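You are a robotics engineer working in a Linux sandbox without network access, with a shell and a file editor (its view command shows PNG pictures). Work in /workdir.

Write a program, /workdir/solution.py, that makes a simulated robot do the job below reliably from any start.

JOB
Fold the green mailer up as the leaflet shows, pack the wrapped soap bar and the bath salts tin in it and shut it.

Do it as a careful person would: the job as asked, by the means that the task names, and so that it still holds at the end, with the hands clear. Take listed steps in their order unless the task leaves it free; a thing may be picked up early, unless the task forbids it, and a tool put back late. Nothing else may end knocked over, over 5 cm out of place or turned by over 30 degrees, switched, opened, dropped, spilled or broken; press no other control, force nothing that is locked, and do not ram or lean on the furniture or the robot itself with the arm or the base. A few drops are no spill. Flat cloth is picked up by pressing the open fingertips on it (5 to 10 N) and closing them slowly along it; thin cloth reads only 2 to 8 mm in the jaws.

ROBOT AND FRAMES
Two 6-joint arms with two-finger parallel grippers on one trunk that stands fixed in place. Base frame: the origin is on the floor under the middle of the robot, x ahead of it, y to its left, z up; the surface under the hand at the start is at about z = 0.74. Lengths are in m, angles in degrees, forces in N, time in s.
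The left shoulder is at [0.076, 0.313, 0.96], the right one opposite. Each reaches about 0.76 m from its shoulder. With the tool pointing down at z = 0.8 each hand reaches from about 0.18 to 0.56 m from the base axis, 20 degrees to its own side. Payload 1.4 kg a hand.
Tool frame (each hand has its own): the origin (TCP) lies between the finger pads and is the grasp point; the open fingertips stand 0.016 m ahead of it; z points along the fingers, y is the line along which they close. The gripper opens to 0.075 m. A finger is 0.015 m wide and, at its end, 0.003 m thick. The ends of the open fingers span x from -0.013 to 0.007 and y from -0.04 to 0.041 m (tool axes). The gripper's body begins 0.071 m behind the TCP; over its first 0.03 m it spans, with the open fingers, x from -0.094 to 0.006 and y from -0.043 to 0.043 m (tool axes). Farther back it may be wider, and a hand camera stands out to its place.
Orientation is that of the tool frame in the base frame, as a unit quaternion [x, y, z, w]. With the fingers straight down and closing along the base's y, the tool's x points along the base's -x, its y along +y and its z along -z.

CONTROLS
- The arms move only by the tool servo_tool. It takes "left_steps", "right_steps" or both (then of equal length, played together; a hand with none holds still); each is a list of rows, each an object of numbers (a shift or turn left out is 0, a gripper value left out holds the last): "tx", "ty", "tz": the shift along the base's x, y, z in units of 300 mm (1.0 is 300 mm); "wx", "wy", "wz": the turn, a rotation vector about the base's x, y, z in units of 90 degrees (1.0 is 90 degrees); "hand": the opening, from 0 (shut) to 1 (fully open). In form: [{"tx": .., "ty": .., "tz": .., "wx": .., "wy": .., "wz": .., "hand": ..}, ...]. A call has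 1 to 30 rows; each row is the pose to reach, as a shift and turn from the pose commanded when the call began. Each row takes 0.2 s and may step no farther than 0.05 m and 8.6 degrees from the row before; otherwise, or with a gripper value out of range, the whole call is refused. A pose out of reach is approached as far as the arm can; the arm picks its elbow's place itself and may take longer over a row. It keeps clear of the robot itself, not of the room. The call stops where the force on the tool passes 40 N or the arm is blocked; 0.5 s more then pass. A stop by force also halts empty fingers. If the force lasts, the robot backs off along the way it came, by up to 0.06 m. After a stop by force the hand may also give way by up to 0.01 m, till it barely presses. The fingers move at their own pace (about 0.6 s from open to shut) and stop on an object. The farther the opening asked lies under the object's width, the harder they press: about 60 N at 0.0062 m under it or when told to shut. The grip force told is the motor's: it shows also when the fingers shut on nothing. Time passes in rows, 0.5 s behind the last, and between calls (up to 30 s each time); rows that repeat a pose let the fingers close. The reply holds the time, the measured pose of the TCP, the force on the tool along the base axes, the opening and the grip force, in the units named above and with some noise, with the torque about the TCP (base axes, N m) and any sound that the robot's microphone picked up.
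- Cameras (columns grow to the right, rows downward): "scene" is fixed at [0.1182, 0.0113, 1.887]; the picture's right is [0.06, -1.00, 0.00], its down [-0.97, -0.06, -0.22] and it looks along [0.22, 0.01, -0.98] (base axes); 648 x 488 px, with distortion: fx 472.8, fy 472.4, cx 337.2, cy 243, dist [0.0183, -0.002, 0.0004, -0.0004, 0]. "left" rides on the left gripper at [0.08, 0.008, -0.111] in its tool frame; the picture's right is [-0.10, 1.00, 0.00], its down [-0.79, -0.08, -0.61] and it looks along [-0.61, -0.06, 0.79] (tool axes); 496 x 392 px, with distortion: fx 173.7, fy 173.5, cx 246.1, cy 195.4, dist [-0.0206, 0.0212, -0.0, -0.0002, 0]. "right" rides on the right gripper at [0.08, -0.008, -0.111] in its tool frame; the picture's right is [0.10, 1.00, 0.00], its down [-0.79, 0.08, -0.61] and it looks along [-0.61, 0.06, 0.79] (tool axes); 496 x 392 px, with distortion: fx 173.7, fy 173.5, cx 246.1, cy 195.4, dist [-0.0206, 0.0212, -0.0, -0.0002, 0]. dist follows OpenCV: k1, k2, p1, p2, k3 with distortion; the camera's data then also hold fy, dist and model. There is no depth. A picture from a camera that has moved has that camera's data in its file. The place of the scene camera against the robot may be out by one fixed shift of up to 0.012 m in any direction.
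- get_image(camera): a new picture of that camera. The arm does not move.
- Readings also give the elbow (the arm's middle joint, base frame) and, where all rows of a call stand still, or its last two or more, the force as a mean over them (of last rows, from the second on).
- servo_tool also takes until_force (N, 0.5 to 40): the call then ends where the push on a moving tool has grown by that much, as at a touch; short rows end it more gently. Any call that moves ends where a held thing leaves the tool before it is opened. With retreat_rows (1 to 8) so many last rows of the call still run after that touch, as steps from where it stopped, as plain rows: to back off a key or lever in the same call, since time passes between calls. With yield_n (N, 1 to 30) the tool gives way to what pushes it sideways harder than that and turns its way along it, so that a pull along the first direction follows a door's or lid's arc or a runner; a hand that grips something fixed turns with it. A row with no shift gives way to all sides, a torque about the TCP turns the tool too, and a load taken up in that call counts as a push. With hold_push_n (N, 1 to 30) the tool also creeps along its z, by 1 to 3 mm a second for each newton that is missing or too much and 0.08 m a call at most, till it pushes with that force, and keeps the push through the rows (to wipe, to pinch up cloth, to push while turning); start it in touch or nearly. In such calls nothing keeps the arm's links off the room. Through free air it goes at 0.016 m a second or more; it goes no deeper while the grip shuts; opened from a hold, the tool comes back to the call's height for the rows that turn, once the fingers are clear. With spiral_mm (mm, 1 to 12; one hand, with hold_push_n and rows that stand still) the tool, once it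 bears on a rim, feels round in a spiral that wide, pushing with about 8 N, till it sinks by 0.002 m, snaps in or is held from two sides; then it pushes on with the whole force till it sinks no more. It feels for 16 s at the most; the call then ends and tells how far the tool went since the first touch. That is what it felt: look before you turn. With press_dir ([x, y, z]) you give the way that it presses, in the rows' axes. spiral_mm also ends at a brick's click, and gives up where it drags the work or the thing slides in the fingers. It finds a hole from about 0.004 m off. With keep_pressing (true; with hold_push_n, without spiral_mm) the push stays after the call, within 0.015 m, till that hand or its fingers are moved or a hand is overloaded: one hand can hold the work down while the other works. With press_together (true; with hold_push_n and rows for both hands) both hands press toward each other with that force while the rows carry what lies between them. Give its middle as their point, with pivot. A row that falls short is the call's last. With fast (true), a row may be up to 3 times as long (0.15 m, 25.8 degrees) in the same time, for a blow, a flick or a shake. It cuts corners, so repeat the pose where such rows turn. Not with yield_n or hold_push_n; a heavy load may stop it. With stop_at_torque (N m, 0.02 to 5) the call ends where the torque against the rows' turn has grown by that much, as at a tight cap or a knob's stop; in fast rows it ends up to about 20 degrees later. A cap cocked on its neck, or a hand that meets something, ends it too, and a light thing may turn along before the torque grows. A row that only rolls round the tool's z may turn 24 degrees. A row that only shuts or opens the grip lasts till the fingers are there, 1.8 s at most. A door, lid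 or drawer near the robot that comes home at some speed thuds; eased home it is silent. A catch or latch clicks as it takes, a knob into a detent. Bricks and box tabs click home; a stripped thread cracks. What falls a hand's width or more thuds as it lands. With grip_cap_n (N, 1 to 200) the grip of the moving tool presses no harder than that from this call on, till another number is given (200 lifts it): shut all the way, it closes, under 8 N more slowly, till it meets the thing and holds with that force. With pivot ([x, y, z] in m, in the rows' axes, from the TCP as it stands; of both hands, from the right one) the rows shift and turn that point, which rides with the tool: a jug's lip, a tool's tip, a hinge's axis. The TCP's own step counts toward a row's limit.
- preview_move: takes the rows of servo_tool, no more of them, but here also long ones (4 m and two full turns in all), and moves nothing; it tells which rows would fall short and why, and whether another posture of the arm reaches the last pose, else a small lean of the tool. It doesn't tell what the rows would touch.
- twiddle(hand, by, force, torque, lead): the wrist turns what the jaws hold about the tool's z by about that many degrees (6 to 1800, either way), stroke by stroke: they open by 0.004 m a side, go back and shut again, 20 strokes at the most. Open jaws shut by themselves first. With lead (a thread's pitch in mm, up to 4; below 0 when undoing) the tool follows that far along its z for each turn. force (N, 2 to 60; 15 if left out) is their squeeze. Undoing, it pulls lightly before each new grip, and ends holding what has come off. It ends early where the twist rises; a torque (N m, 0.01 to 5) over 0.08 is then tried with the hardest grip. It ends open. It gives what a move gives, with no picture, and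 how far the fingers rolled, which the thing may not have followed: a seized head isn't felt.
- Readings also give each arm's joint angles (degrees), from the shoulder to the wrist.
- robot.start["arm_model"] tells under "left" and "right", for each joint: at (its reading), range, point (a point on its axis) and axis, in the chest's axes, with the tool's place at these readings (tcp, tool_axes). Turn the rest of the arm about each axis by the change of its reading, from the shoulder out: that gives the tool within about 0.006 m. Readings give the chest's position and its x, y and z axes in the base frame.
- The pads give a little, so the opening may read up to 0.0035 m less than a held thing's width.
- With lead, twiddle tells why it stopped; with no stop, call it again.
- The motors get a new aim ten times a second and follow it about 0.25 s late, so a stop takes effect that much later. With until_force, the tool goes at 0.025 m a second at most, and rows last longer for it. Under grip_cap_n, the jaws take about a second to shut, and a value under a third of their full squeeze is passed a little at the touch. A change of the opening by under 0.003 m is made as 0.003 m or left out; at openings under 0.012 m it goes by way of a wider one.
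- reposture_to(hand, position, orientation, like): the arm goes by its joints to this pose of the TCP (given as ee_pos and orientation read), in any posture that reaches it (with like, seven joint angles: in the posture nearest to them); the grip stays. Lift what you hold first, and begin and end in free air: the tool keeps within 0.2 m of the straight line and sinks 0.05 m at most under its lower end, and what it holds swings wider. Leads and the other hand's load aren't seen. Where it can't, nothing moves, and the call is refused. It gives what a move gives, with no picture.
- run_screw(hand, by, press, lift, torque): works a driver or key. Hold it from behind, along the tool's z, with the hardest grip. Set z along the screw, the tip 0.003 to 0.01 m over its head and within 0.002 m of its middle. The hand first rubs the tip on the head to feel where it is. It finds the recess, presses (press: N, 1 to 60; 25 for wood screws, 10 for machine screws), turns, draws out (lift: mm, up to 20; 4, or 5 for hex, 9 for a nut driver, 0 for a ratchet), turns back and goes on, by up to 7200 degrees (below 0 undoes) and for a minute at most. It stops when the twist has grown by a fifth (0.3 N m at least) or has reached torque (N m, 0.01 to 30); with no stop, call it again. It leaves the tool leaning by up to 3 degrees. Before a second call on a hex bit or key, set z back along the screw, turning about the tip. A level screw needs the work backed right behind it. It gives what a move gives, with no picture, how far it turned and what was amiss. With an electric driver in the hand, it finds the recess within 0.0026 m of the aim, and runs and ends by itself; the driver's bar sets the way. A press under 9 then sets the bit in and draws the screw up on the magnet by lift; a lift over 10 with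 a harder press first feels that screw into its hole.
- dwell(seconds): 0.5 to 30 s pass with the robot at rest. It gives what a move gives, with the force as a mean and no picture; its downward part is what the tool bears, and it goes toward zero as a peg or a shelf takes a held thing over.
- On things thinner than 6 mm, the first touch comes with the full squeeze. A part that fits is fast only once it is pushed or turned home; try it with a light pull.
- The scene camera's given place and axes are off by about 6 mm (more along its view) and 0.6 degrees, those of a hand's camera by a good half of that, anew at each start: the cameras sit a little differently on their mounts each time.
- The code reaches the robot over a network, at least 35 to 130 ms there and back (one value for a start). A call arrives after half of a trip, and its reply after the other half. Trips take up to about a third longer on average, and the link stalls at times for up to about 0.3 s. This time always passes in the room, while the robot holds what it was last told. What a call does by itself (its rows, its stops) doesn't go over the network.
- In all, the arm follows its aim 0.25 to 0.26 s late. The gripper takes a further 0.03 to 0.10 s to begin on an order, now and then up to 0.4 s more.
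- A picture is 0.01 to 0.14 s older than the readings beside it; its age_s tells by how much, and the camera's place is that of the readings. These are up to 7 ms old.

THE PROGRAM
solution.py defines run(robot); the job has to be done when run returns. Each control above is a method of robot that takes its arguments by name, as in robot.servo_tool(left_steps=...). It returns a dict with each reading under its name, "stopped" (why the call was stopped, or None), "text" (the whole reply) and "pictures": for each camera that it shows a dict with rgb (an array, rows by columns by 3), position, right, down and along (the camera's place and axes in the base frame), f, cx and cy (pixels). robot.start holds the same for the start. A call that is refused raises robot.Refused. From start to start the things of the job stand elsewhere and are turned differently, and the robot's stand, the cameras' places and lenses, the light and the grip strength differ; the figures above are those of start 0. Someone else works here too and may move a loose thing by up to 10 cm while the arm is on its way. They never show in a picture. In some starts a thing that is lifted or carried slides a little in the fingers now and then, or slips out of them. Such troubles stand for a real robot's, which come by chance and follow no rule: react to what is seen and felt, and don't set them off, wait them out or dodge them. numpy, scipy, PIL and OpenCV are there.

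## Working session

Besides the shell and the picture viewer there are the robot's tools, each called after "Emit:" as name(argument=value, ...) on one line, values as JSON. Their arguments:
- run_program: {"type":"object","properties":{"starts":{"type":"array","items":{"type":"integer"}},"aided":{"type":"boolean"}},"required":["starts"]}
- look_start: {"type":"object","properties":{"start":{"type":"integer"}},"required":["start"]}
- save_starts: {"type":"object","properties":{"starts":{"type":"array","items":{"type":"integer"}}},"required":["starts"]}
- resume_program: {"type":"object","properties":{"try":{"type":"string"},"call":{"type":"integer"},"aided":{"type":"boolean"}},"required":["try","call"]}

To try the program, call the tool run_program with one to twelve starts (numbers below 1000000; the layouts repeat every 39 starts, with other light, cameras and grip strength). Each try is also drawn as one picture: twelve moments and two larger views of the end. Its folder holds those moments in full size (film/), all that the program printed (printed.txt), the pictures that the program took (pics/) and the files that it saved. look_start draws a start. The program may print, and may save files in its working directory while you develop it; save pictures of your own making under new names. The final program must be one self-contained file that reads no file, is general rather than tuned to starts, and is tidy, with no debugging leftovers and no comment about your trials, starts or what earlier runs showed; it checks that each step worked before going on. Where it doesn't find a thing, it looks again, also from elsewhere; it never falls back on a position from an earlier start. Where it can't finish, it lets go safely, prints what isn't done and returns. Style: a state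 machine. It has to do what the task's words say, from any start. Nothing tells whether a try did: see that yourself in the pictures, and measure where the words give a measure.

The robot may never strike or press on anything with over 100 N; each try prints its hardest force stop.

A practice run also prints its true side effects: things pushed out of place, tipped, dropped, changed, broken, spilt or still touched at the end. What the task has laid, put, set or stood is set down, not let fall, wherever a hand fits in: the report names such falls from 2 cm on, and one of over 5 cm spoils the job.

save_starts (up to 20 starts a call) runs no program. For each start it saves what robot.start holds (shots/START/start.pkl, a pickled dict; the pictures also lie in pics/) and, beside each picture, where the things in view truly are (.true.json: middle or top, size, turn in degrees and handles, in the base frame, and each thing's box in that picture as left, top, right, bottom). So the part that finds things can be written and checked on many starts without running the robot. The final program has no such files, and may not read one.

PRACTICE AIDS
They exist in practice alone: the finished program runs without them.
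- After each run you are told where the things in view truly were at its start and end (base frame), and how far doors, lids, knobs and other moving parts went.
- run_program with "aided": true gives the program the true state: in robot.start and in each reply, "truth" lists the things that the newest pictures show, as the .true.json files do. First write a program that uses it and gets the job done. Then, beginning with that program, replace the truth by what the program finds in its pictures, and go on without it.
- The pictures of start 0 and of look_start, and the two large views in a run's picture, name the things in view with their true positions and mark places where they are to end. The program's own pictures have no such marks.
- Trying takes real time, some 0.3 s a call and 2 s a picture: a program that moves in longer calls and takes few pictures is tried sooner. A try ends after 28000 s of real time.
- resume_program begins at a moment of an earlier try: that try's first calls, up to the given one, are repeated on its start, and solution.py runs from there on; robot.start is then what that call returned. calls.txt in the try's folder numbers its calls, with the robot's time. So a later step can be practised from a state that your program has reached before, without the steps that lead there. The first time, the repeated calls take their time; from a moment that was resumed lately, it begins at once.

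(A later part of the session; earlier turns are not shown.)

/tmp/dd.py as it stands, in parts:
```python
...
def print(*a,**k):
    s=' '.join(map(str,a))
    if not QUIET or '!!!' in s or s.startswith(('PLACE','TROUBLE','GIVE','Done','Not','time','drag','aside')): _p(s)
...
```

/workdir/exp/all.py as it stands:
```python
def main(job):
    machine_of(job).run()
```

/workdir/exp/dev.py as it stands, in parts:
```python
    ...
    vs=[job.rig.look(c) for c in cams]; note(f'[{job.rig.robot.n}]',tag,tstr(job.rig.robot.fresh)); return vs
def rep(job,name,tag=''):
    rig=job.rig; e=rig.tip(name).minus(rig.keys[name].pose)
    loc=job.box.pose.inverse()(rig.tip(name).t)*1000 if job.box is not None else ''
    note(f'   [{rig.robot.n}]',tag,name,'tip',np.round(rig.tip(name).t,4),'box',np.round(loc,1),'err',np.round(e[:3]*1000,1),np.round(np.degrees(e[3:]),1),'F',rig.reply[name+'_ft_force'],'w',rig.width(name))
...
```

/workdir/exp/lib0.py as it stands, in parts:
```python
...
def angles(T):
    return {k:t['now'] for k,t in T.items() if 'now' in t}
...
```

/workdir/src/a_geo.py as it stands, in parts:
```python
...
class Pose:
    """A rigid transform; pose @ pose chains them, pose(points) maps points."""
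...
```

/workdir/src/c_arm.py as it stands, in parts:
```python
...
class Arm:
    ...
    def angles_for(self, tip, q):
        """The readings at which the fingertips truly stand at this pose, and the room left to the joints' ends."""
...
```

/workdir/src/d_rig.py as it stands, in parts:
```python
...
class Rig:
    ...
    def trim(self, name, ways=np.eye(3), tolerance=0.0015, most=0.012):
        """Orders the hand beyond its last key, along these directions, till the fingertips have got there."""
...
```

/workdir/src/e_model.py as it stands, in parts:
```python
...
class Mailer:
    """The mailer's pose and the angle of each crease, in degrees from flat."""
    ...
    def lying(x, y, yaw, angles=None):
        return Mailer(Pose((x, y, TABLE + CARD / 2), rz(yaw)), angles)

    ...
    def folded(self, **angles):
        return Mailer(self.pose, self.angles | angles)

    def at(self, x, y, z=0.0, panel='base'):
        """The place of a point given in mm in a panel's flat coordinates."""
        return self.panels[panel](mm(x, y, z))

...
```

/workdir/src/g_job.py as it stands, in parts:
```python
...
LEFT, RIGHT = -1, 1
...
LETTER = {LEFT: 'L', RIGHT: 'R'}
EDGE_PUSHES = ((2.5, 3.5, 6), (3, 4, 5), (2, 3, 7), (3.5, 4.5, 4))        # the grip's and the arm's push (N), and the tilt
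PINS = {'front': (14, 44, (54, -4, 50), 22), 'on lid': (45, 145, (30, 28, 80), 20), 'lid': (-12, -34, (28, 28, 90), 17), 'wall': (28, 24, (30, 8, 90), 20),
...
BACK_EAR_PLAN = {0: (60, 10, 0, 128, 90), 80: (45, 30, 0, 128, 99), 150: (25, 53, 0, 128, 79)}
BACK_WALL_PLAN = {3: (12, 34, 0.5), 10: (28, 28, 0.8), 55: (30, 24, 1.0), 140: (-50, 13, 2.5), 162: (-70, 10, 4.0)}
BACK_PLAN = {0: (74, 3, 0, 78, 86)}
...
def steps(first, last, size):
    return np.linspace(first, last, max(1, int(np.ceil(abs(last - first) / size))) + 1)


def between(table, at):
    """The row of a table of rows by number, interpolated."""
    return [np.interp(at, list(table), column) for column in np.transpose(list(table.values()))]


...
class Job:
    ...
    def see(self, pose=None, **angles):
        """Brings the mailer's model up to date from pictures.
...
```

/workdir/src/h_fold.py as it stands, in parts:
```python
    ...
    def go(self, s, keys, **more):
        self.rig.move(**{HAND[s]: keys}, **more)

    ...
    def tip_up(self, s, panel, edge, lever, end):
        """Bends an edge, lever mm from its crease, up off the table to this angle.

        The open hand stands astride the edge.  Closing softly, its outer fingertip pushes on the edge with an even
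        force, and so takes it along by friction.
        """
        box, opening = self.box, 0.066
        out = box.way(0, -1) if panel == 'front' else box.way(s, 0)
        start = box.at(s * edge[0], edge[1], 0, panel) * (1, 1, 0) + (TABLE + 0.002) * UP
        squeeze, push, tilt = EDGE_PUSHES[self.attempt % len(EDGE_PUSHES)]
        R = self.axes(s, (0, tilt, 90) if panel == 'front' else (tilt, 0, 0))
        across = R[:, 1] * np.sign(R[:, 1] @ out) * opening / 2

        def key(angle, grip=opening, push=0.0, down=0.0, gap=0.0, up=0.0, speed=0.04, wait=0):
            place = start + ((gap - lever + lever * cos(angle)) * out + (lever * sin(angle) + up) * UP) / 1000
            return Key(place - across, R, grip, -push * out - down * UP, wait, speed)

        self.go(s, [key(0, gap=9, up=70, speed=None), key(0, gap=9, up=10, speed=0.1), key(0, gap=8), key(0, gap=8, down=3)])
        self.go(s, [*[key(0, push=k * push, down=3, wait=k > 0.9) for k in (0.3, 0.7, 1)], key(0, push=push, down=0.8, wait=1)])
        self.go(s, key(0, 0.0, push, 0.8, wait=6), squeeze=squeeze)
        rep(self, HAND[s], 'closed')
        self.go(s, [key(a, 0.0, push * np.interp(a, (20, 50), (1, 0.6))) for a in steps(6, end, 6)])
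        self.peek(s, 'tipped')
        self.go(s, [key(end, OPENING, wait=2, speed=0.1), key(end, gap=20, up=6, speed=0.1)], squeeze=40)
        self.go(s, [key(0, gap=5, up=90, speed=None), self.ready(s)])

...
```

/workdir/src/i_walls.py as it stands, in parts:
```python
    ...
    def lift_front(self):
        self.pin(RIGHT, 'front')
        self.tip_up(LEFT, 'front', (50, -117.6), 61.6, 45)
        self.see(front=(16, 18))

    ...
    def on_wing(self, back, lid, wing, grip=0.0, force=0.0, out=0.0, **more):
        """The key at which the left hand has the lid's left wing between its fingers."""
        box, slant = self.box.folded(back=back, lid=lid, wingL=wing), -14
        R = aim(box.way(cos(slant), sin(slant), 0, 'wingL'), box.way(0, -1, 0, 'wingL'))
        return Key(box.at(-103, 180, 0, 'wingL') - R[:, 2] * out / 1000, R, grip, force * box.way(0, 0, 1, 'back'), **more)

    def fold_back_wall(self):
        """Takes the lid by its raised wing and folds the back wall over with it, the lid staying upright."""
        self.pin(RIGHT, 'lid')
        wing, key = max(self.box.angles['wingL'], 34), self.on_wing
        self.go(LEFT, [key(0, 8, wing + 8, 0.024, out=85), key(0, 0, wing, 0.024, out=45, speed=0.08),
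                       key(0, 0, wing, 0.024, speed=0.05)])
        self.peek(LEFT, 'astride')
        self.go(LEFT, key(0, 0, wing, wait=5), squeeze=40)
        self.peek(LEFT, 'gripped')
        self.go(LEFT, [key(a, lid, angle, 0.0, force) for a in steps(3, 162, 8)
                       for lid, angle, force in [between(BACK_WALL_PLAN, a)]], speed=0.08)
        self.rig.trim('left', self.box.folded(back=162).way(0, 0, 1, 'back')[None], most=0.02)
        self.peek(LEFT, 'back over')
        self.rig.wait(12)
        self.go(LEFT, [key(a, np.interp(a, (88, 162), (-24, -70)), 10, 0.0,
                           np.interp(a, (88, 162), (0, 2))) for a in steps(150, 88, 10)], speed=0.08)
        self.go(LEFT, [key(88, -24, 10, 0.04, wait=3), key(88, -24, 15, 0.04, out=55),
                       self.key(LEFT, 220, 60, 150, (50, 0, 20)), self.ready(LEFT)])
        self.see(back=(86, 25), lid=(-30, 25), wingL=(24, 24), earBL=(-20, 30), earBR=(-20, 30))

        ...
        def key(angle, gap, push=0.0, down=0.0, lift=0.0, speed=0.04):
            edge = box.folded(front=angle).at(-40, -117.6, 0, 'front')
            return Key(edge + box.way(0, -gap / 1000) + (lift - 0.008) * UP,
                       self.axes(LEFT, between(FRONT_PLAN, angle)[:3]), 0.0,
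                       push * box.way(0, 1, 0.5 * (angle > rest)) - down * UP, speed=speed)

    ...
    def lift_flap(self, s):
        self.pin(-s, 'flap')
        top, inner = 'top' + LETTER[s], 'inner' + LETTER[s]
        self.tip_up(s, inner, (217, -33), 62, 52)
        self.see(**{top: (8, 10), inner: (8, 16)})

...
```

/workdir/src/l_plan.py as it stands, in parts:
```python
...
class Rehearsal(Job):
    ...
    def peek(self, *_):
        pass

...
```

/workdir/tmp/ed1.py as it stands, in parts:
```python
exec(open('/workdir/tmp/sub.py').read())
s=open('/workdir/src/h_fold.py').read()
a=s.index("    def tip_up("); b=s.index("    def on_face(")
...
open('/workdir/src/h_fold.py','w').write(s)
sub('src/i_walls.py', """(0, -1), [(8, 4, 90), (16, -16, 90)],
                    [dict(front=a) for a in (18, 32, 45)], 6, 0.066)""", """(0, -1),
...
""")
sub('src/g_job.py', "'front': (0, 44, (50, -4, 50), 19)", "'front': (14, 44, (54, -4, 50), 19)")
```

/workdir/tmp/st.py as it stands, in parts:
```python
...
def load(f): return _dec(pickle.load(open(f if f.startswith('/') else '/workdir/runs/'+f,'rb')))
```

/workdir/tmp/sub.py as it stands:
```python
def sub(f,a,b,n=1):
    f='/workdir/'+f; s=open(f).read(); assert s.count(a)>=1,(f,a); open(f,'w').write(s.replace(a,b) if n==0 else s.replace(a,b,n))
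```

```bash
cd /workdir && ./ls1 runs/107_start8 . 100
```

```text
Traceback (most recent call last):
 File "solution.py", line 2053, in run
 try: main(job)
 ~~~~^^^^^
 File "solution.py", line 2111, in main
 m.work=w; m.run()
 ~~~~~^^
 File "solution.py", line 1900, in run
 state = state()
 File "solution.py", line 1943, in place
 if self.placed and job.rehearse([step])(job.box.pose) > 2:
 ~~~~~~~~~~~~^^^^^^^^
 File "solution.py", line 1772, in rehearse
 step.act(actor)
 ~~~~~~~~^^^^^^^
 File "solution.py", line 1877, in <lambda>
 [Step('lift the lid\'s wing', lambda job: job.lift_wing(), bent(25, 'wingL'), 8),
 ~~~~~~~~~~~~~^^
 File "solution.py", line 1277, in lift_wing
 self.tip_up(LEFT, 'wingL', (135.5, 187), 53, 62)
 ~~~~~~~~~~~^^^^^^^^^^^^^^^^^^^^^^^^^^^^^^^^^^^^^
 File "solution.py", line 1227, in tip_up
 rep(self, HAND[s], 'closed')
 ~~~^^^^^^^^^^^^^^^^^^^^^^^^^
 File "solution.py", line 2020, in rep
 note(f' [{rig.robot.n}]',tag,name,'tip',np.round(rig.tip(name).t,4),'box',np.round(loc,1),'err',np.round(e[:3]*1000,1),np.round(np.degrees(e[3:]),1),'F',rig.reply[name+'_ft_force'],'w',rig.width(name))
 ^^^^^^^^^
AttributeError: 'StandIn' object has no attribute 'robot'
```

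```bash
cd /workdir && sed -i "s/^def rep(job,name,tag=''):/def rep(job,name,tag=''):\n    if isinstance(job,Rehearsal): return/" exp/dev.py && ./mku "lift the left flap" 2 runs/105_start8/state_128.pkl; cat tmp/st.py; cat > tmp/r1.py <<'EOF'
exec(open('/workdir/tmp/st.py').read())
job=load('105_start8/state_232.pkl'); arm=job.rig.arms['left']
print(np.degrees(arm.range).round().tolist())
for x,y,yaw in ((0.344,0.05,-82),(0.38,0.05,-82),(0.38,0.05,-74),(0.38,0,-86),(0.36,0,-82)):
    job.box=Mailer.lying(x,y,yaw); print(x,y,yaw)
    for a in ((0,0,36),(10,28,28),(55,30,24),(100,-12,18),(140,-50,13),(162,-70,10),(162,-70,25),(162,-60,25),(88,-24,10)):
        q,r=arm.angles_for(job.on_wing(*a).pose,arm.rest); print('  ',a,np.degrees(q).round(),round(r))
EOF
python3 tmp/r1.py
```

```text
"""exec this: gives load(state file) -> job, with the current src"""
import glob
exec(''.join(open(f).read() for f in sorted(glob.glob('/workdir/src/[a-y]_*.py')))+open('/workdir/exp/dev.py').read())
def note(*a): print(*a)
def load(f): return _dec(pickle.load(open(f if f.startswith('/') else '/workdir/runs/'+f,'rb')))
[[-148.0, 173.0], [-88.0, 118.0], [2.0, 175.0], [-88.0, 88.0], [2.0, 178.0], [-118.0, 118.0]]
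0.344 0.05 -82
   (0, 0, 36) [ -3.  95.  11.  90.  35. -10.] -90
   (10, 28, 28) [ -4.  46.  97.  19.  31. -16.] 29
   (55, 30, 24) [ -2.  18. 150. -48.  33. -22.] 25
   (100, -12, 18) [ -3.  10. 158. -45.  27. -29.] 17
   (140, -50, 13) [ -3.  14. 164. -50.  23. -36.] 11
   (162, -70, 10) [ -4.  21. 165. -55.  20. -42.] 10
   (162, -70, 25) [   3.   37.  178. -103.   39.  -19.] -15
   (162, -60, 25) [   5.   79.  195. -116.   41.  -22.] -90
   (88, -24, 10) [ -6.  26. 122.  13.  17. -44.] 15
0.38 0.05 -82
   (0, 0, 36) [ -3. 100.   0.  95.  35. -10.] -90
   (10, 28, 28) [ -4.  52.  85.  25.  31. -15.] 29
   (55, 30, 24) [ -2.  23. 141. -44.  33. -22.] 31
   (100, -12, 18) [ -3.  16. 150. -42.  27. -28.] 25
   (140, -50, 13) [ -3.  18. 156. -46.  23. -36.] 19
   (162, -70, 10) [ -3.  24. 157. -50.  20. -42.] 18
   (162, -70, 25) [  2.  32. 170. -90.  38. -20.] -2
   (162, -60, 25) [   4.   50.  173. -117.   40.  -22.] -90
   (88, -24, 10) [ -5.  32. 113.  15.  17. -43.] 15
0.38 0.05 -74
   (0, 0, 36) [-7. 83. 35. 71. 34. -2.] 10
   (10, 28, 28) [ -6.  45. 101.   8.  33.  -6.] 31
   (55, 30, 24) [ -2.  20. 151. -55.  40. -15.] 24
   (100, -12, 18) [ -1.  13. 159. -56.  36. -20.] 16
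   (140, -50, 13) [  0.  18. 166. -67.  32. -24.] 9
   (162, -70, 10) [  0.  27. 167. -76.  30. -27.] 8
   (162, -70, 25) [  10.   40.  176. -108.   53.  -13.] -20
   (162, -60, 25) [  14.   72.  191. -117.   58.  -17.] -90
   (88, -24, 10) [ -7.  24. 129. -10.  20. -25.] 18
0.38 0 -86
   (0, 0, 36) [ 4. 86. 29. 77. 35. -5.] -90
   (10, 28, 28) [  4.  55.  79.  22.  33. -10.] 28
   (55, 30, 24) [  7.  26. 137. -46.  37. -18.] 35
   (100, -12, 18) [  7.  20. 145. -47.  32. -23.] 30
   (140, -50, 13) [  7.  22. 152. -53.  28. -28.] 23
   (162, -70, 10) [  7.  28. 153. -58.  25. -33.] 22
   (162, -70, 25) [ 13.  33. 164. -88.  44. -16.] 0
   (162, -60, 25) [  15.   46.  168. -111.   47.  -20.] -23
   (88, -24, 10) [  3.  34. 111.   4.  19. -31.] 17
0.36 0 -82
   (0, 0, 36) [  2. 100.   0.  88.  34.  -1.] -90
   (10, 28, 28) [ 3. 47. 96. 10. 34. -5.] 32
   (55, 30, 24) [  7.  22. 146. -54.  41. -15.] 29
   (100, -12, 18) [  8.  15. 155. -56.  37. -19.] 20
   (140, -50, 13) [  9.  20. 161. -66.  33. -23.] 14
   (162, -70, 10) [  9.  28. 163. -74.  31. -26.] 12
   (162, -70, 25) [  18.   36.  172. -101.   53.  -13.] -13
   (162, -60, 25) [  22.   55.  175. -117.   58.  -17.] -90
   (88, -24, 10) [  2.  27. 125. -11.  21. -23.] 19
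```

Emit:
resume_program(try="105_start8", call=128, aided=true)

```text
start 8: the program ran to its end; ended at 359 s after 108 calls; force stops 0; side effects: none; picture: runs/108_start8/film.png
truly, at the start (base frame, m): green mailer middle [0.437, -0.01, 0.741], turned -93.0 degrees; wrapped soap bar middle [0.572, 0.149, 0.749], turned -123.0 degrees; green mailer inside top [0.441, -0.011, 0.742], turned -93.0 degrees; bath salts tin middle [0.582, -0.338, 0.749], turned 94.0 degrees; green mailer left inner wall middle [0.447, 0.178, 0.741], turned to 0.0 degrees (shut 90.0, open 0.0); green mailer left wall top middle [0.445, 0.145, 0.741], turned to 0.0 degrees (shut 90.0, open 0.0); green mailer right inner wall middle [0.428, -0.198, 0.741], turned to 0.0 degrees (shut 90.0, open 0.0); green mailer left front ear middle [0.358, 0.107, 0.741], turned to -0.0 degrees (shut 90.0, open 0.0); green mailer left outer wall middle [0.443, 0.111, 0.741], turned to -0.0 degrees (shut 90.0, open 0.0); green mailer right wall top middle [0.43, -0.165, 0.741], turned to 0.0 degrees (shut 90.0, open 0.0)
truly, at the end (base frame, m): green mailer middle [0.358, 0.036, 0.741], turned -78.0 degrees; wrapped soap bar middle [0.493, 0.475, 0.749], turned -174.0 degrees; green mailer inside top [0.362, 0.036, 0.742], turned -78.0 degrees; bath salts tin middle [0.383, -0.459, 0.749], turned 120.0 degrees; green mailer right inner wall middle [0.397, -0.148, 0.741], turned to 0.1 degrees (shut 90.0, open 0.0); green mailer left inner wall middle [0.318, 0.22, 0.741], turned to 0.0 degrees (shut 90.0, open 0.0); green mailer right wall top middle [0.39, -0.116, 0.741], turned to -0.1 degrees (shut 90.0, open 0.0); green mailer left wall top middle [0.325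, 0.187, 0.741], turned to -0.0 degrees (shut 90.0, open 0.0); green mailer left outer wall middle [0.332, 0.155, 0.741], turned to -0.0 degrees (shut 90.0, open 0.0); green mailer right outer wall middle [0.383, -0.084, 0.741], turned to 0.0 degrees (shut 90.0, open 0.0); green mailer left front ear middle [0.252, 0.129, 0.749], turned to -0.0 degrees (shut 90.0, open 0.0); green mailer right front ear middle [0.299, -0.093, 0.749], turned to -0.0 degrees (shut 90.0, open 0.0); green mailer right back ear middle [0.465, -0.057, 0.741], turned to 0.1 degrees (shut 90.0, open 0.0); green mailer left back ear middle [0.418, 0.164, 0.741], turned to 0.0 degrees (shut 90.0, open 0.0); green mailer front wall middle [0.274, 0.018, 0.75], turned to 16.8 degrees (shut 90.0, open 0.0); green mailer left lid wing middle [0.507, 0.169, 0.758], turned to 45.3 degrees (shut 90.0, open 0.0)
truly, parts that move: green mailer left inner wall turns from 90 (shut) to 0 (open) degrees: 0 at the start, 0 to 0 on the way, 0 at the end; green mailer left wall top turns from 90 (shut) to 0 (open) degrees: 0 at the start, 0 to 0 on the way, -0 at the end; green mailer right inner wall turns from 90 (shut) to 0 (open) degrees: 0 at the start, 0 to 0.1 on the way, 0.1 at the end; green mailer left front ear turns from 90 (shut) to 0 (open) degrees: -0 at the start, -0 to -0 on the way, -0 at the end; green mailer left outer wall turns from 90 (shut) to 0 (open) degrees: -0 at the start, -0 to -0 on the way, -0 at the end; green mailer right wall top turns from 90 (shut) to 0 (open) degrees: 0 at the start, -0.1 to 0 on the way, -0.1 at the end; green mailer right outer wall turns from 90 (shut) to 0 (open) degrees: -0 at the start, -0.1 to -0 on the way, 0 at the end; green mailer right front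 ear turns from 90 (shut) to 0 (open) degrees: 0 at the start, 0 to 0 on the way, -0 at the end
```

```bash
cd /workdir && ./ls1 runs/108_start8 . 100
```

```text
STEP lift the lid's wing 1
[132] SEE 0.72 [0.346 0.046] -82.6 off [1. -0.3 0.] err [0.8 -0.1 0.1] front=17
 [135] closed left box [-107.2 185.8 -0.6] err [-1.7 4.3 -5.] [1.2 0.3 -0.3] F [1.6, 3.1, -1.4] w 0.0484
[137] . tipped M 0.348 0.053 yaw -82.0 wingL=5
 [137] left box [-63.4 189.7 53.6] err [4.1 -10.7 2.4] [-1.9 -1. -0.] F [-2.1, 1.1, 1.0] w 0.0142
[145] SEE 0.79 [0.347 0.047] -82.7 off [0.6 0.4 -0.1] err [1.4 0.3 0.3] front=17 wingL*=6(+0)
STEP lift the lid's wing 2
 [148] closed left box [-107.2 186.2 -0.8] err [-1.4 4.7 -4.7] [1.1 0.1 0.2] F [7.9, 2.8, -0.9] w 0.0473
[150] . tipped M 0.348 0.053 yaw -82.0 wingL=46
 [150] left box [-62.7 188.5 53.1] err [3. -11.3 2.5] [-1.5 -1. -0.1] F [-5.9, 2.0, 0.7] w 0.0
[158] SEE 0.78 [0.347 0.047] -82.8 off [0.2 0. -0.1] err [1.6 0.4 0.2] front=17 wingL*=45(-1)
PLACE [0.356 0.025 0.741] -78 0 0 room 6 here -90 gap 0.027
 [160] down left box [-190.1 -25.9 0.3] err [-0.9 -0. -1.7] [0.3 0.1 -0.2] F [-0.2, -1.1, 7.1] w 0.0
 [160] down right box [190.9 -26.9 0.5] err [-1.8 -1.1 -1.5] [-0.1 0.1 0.4] F [0.1, 1.7, 7.6] w 0.0
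 [161] dragged left box [-167.9 -34.1 0.6] err [1.1 3.4 -0.6] [0.6 -0.2 -0.2] F [3.5, 3.6, 5.4] w 0.0
 [161] dragged right box [212.7 -10.1 -0.1] err [-5.5 1.6 -1.6] [0.1 1. -0.3] F [-6.0, 1.9, 7.4] w 0.0
 [163] trimmed left box [-167.1 -34.7 0.7] err [0.6 2.5 -0.6] [0.6 -0.2 0.2] F [2.4, 2.4, 4.7] w 0.0
 [163] trimmed right box [213.9 -8.5 -0.4] err [-12. 3.3 -1.9] [0. 2.2 0.1] F [-7.3, 2.4, 8.0] w 0.0
[167] SEE 0.96 [0.349 0.03] -80.0 off [-7.3 4.7 -2.] err [0.5 0.4 -0.1] front=17(+0) wingL=46(+1)
 [168] down left box [-191.4 -26.6 2.1] err [-1.8 1.1 0.1] [0.2 0.3 0.4] F [-0.2, 1.9, 9.3] w 0.0
 [168] down right box [193.1 -25.4 0.3] err [0.1 -3.1 -1.7] [-0.4 -0.0.1] F [0.9, -0.9, 8.2] w 0.0
 [169] dragged left box [-188.9 -26.8 2.5] err [-0.7 4.4 -0.6] [0.7 0.4 0.5] F [-1.3, 4.9, 10.8] w 0.0
 [170] dragged right box [198.7 -20. -0.3] err [-7.7 -0.2 -1.6] [-0.3 1.4 0.] F [-6.0, 0.0, 8.5] w 0.0
 [172] trimmed left box [-179.2 -24.4 3.6] err [2.9 -1.3 0.5] [-0.2 -0.9 -0.5] F [0.1, 0.5, 2.0] w 0.0
 [172] trimmed right box [201.5 -14.9 -0.4] err [-11.9 -2.9 -1.7] [-0.8 2. -0.1] F [-7.6, -0.3, 8.5] w 0.0
[176] SEE 0.91 [0.353 0.026] -78.7 off [-2.6 0.8 -0.7] err [0.3 0.6 0.2] front=17(+0) wingL=46(+1)
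[180] SEE 0.95 [0.354 0.026] -78.7 off [0.3 0.2 0.] err [0.6 0.8 0.2] front=17(-0) wingL=46(+1)
STEP fold the back wall up 1
[184] SEE 0.93 [0.357 0.029] -79.1 off [3.4 2.5 -0.4] err [1.0.4 -0.2] front=18(+1) wingL=47
TROUBLE the left hand cannot reach [0.521 0.189 0.788]
[195] SEE 0.97 [0.356 0.028] -79.0 off [-1.5 -0.4 0.1] err [2.5 1.0.1] front=17(+1) wingL=46(+1)
PLACE [0.356 0.025 0.741] -78 0 0 room 6 here 0 gap 0.004
[205] SEE 0.95 [0.354 0.028] -79.0 off [-1.4 0.2 -0.] err [1.1 1.2 0.1] front=17(+0) wingL=46(+1)
STEP fold the back wall up 2
[209] SEE 0.92 [0.358 0.032] -79.4 off [4.2 3.6 -0.4] err [1.2 0.9 -0.2] front=18(+1) wingL=47
TROUBLE the left hand cannot reach [0.521 0.195 0.799]
[220] SEE 0.96 [0.357 0.031] -79.3 off [-1.1 -0.9 0.1] err [2.1 0. -0.3] front=17(-0) wingL=46(+0)
PLACE [0.356 0.025 0.741] -78 0 0 room 6 here -90 gap 0.007
 [227] down left box [-190.9 -26.7 2.] err [-1.8 0.6 -0.] [0.2 0.4 0.1] F [-2.2, 0.9, 12.1] w 0.0
 [227] down right box [191.9 -25.4 -0.2] err [-0.1 -2. -2.2] [-0.2 -0.0.1] F [1.1, -1.0, 8.3] w 0.0
 [228] dragged left box [-187. -30.6 2.6] err [2.3 3.1 -0.4] [0.7 -0.6 0.] F [3.9, 4.1, 3.5] w 0.0
 [228] dragged right box [196.1 -24.8 -0.3] err [-1.6 2. -1.1] [0.1 0.3 0.3] F [-5.5, 2.3, 8.1] w 0.0
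 [228] trimmed left box [-187. -30.6 2.6] err [2.3 3.1 -0.4] [0.7 -0.6 0.] F [3.9, 4.1, 3.5] w 0.0
 [228] trimmed right box [196.1 -24.8 -0.3] err [-1.6 2. -1.1] [0.1 0.3 0.3] F [-5.5, 2.3, 8.1] w 0.0
[232] SEE 0.90 [0.356 0.03] -79.0 off [-0.5 4.5 -1.] err [0.3 0.3 -0.1] front=17(-0) wingL=46(+1)
[236] SEE 0.95 [0.356 0.03] -79.0 off [0.0.4 0.] err [0.3 0.7 -0.1] front=17(-0) wingL=46(+0)
```

```bash
cd /workdir && cat > tmp/r1.py <<'EOF'
exec(open('/workdir/tmp/st.py').read())
job=load('105_start8/state_232.pkl'); arm=job.rig.arms['left']
for x,y,yaw in ((0.344,0.05,-82),(0.356,0.025,-82),(0.38,0.05,-74),(0.38,0.0,-82),(0.38,0,-86)):
    job.box=Mailer.lying(x,y,yaw); print(x,y,yaw)
    for lid in (10,15,20,25):
        o=[]
        for w in (30,38,46):
          r=[]
          for out in (0,45,85):
            k=job.on_wing(0,lid,w,out=out); k0=job.on_wing(0,0,w); t=k.pose.t-job.on_wing(0,lid,w).pose.t+k0.pose.t
            r.append(round(arm.angles_for(Pose(t,k.pose.R),arm.rest)[1]))
          o.append(r)
        print('   lid',lid,o)
EOF
python3 tmp/r1.py
```

```text
0.344 0.05 -82
   lid 10 [[16, 10, -90], [18, 16, 7], [19, 18, 13]]
   lid 15 [[20, 17, 8], [22, 20, 18], [23, 22, 21]]
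   lid 20 [[23, 21, 19], [25, 24, 23], [27, 26, 25]]
   lid 25 [[26, 25, 23], [28, 28, 27], [30, 30, 29]]
0.356 0.025 -82
   lid 10 [[14, 10, -90], [16, 14, 8], [17, 15, 13]]
   lid 15 [[18, 16, 12], [20, 19, 17], [21, 21, 19]]
   lid 20 [[22, 21, 18], [24, 23, 22], [25, 25, 24]]
   lid 25 [[25, 24, 23], [27, 27, 26], [28, 29, 28]]
0.38 0.05 -74
   lid 10 [[19, 16, 11], [20, 19, 16], [21, 20, 18]]
   lid 15 [[22, 21, 18], [24, 23, 21], [24, 24, 23]]
   lid 20 [[25, 24, 23], [27, 27, 26], [27, 28, 27]]
   lid 25 [[28, 28, 26], [30, 30, 29], [30, 31, 31]]
0.38 0.0 -82
   lid 10 [[2, -90, -90], [8, -90, -90], [8, 5, -90]]
   lid 15 [[13, 10, 2], [15, 14, 11], [15, 15, 14]]
   lid 20 [[18, 16, 14], [19, 19, 18], [20, 21, 20]]
   lid 25 [[21, 21, 20], [23, 23, 23], [24, 25, 25]]
0.38 0 -86
   lid 10 [[-90, -90, -90], [-90, -90, -90], [-90, -90, -90]]
   lid 15 [[-90, -90, -90], [-90, -90, -90], [6, 2, -90]]
   lid 20 [[9, 4, -90], [13, 12, 10], [15, 15, 14]]
   lid 25 [[15, 14, 12], [18, 18, 17], [20, 20, 20]]
```

```bash
cd /workdir && cat > tmp/e.py <<'EOF'
exec(open('/workdir/tmp/sub.py').read())
sub('src/h_fold.py',"""        self.go(s, key(0, 0.0, push, 0.8, wait=6), squeeze=squeeze)""","""        self.go(s, key(0, 0.03, push, 0.8, wait=6), squeeze=squeeze)""")
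sub('src/h_fold.py',"""        self.go(s, [key(a, 0.0, push * np.interp(a, (20, 50), (1, 0.6))) for a in steps(6, end, 6)])""","""        self.go(s, [key(a, 0.03, push, speed=0.016) for a in steps(3, end, 3)])""")
sub('src/g_job.py',"((2.5, 3.5, 6), (3, 4, 5), (2, 3, 7), (3.5, 4.5, 4))","((3, 4, 6), (2.5, 3.5, 7), (3.5, 4, 5), (2, 3, 6))")
sub('src/i_walls.py',"(50, -117.6), 61.6, 45)\n        self.see(front=(16, 18))","(50, -117.6), 61.6, 40)\n        self.see(front=(24, 28))")
sub('src/i_walls.py',"(135.5, 187), 53, 62)\n        self.see(wingL=(34, 36))","(135.5, 187), 53, 48)\n        self.see(wingL=(36, 38))")
sub('src/i_walls.py',"(217, -33), 62, 52)\n        self.see(**{top: (8, 10), inner: (8, 16)})","(217, -33), 62, 48)\n        self.see(**{top: (10, 12), inner: (14, 26)})")
s=open('src/i_walls.py').read()
a=s.index("        wing, key = max("); b=s.index("        self.rig.trim('left', self.box.folded(back=162)")
s=s[:a]+'''        wing, key = max(self.box.angles['wingL'], 36), self.on_wing

        def nearing(lid, grip, out=0.0, **more):
            early = key(0, 22, wing, grip, out=out, **more)
            early.pose.t += key(0, lid, wing).pose.t - key(0, 22, wing).pose.t
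            return early

        self.go(LEFT, [nearing(20, 0.032, 75), nearing(6, 0.032, 45, speed=0.08), nearing(4, 0.032, speed=0.05)])
        self.peek(LEFT, 'astride')
        self.go(LEFT, [nearing(7, 0.016, wait=2), nearing(14, 0.007, speed=0.02), nearing(22, 0.0, speed=0.02, wait=5)], squeeze=40)
        self.peek(LEFT, 'gripped')
        self.go(LEFT, [key(a, lid, angle, 0.0, force) for a in steps(8, 162, 8)
                       for lid, angle, force in [between(BACK_WALL_PLAN, a)]], speed=0.08)
'''+s[b:]
s=s.replace("box.at(-103, 180, 0, 'wingL')","box.at(-99, 180, 0, 'wingL')")
open('src/i_walls.py','w').write(s)
sub('src/g_job.py',"{3: (12, 34, 0.5), 10: (28, 28, 0.8), 55: (30, 24, 1.0),","{8: (26, 36, 0.8), 55: (30, 24, 1.0),")
EOF
python3 tmp/e.py; ./mk.py exp/all.py; export OMP_NUM_THREADS=1 OPENBLAS_NUM_THREADS=1; for s in 8 1; do timeout 400 python3 -u tmp/drym.py $s > tmp/d$s.txt 2>&1 & done; wait; for s in 8 1; do grep -E "^(drag \[|PLACE|TROU|Done|Not|tip_up|fold_back|pin.*front|Trace|.*Error)" tmp/d$s.txt | cut -c1-200; done
```

```text
drag [ 0.4334 -0.0181] -94 clear 108
PLACE [0.38  0.    0.741] -86 0 0 room 26 here 30 gap 0.061
drag [0.38 0.  ] -86 clear 232
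PLACE [0.332 0.025 0.741] -86 1 1 room 10 here -90 gap 0.054
drag [0.332 0.025] -86 clear 280
fold_back_wall:1296 l rows 15 room 24@6  wingL1@14
fold_back_wall:1298 l rows 13 room 26@0  wingL-1@4
PLACE [0.38  0.    0.741] -86 8 8 room 14 here -25 gap 0.054
drag [0.38 0.  ] -86 clear 268
tip_up:1228 l rows 32 room 42@31  wingL5@29
tip_up:1230 l rows 5 room 42@0  wingL5@0
PLACE [0.38  0.    0.741] -86 2 2 room 9 here 9 gap 0.0
pin:1197 l rows 20 room 36@11  front8@18
PLACE [0.38  0.    0.741] -86 3 3 room 18 here 18 gap 0.0
Done: the mailer is folded, packed and shut.
drag [ 0.4476 -0.0663] -71 clear 138
PLACE [0.428 0.    0.741] -90 0 0 room 10 here -90 gap 0.09
drag [0.428 0.   ] -90 clear 131
PLACE [0.368 0.05  0.741] -78 1 1 room 9 here -90 gap 0.086
drag [0.368 0.05 ] -78 clear 242
fold_back_wall:1296 l rows 15 room 25@6  wingL1@14
fold_back_wall:1298 l rows 13 room 26@0  wingL-1@4
PLACE [0.38  0.    0.741] -86 8 8 room 10 here -3 gap 0.057
drag [0.38 0.  ] -86 clear 359
tip_up:1228 l rows 32 room 42@31  wingL5@29
tip_up:1230 l rows 5 room 42@0  wingL5@0
PLACE [0.38  0.    0.741] -86 2 2 room 9 here 9 gap 0.0
pin:1197 l rows 20 room 36@11  front8@18
PLACE [0.38  0.    0.741] -86 3 3 room 11 here 11 gap 0.0
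Done: the mailer is folded, packed and shut.
```

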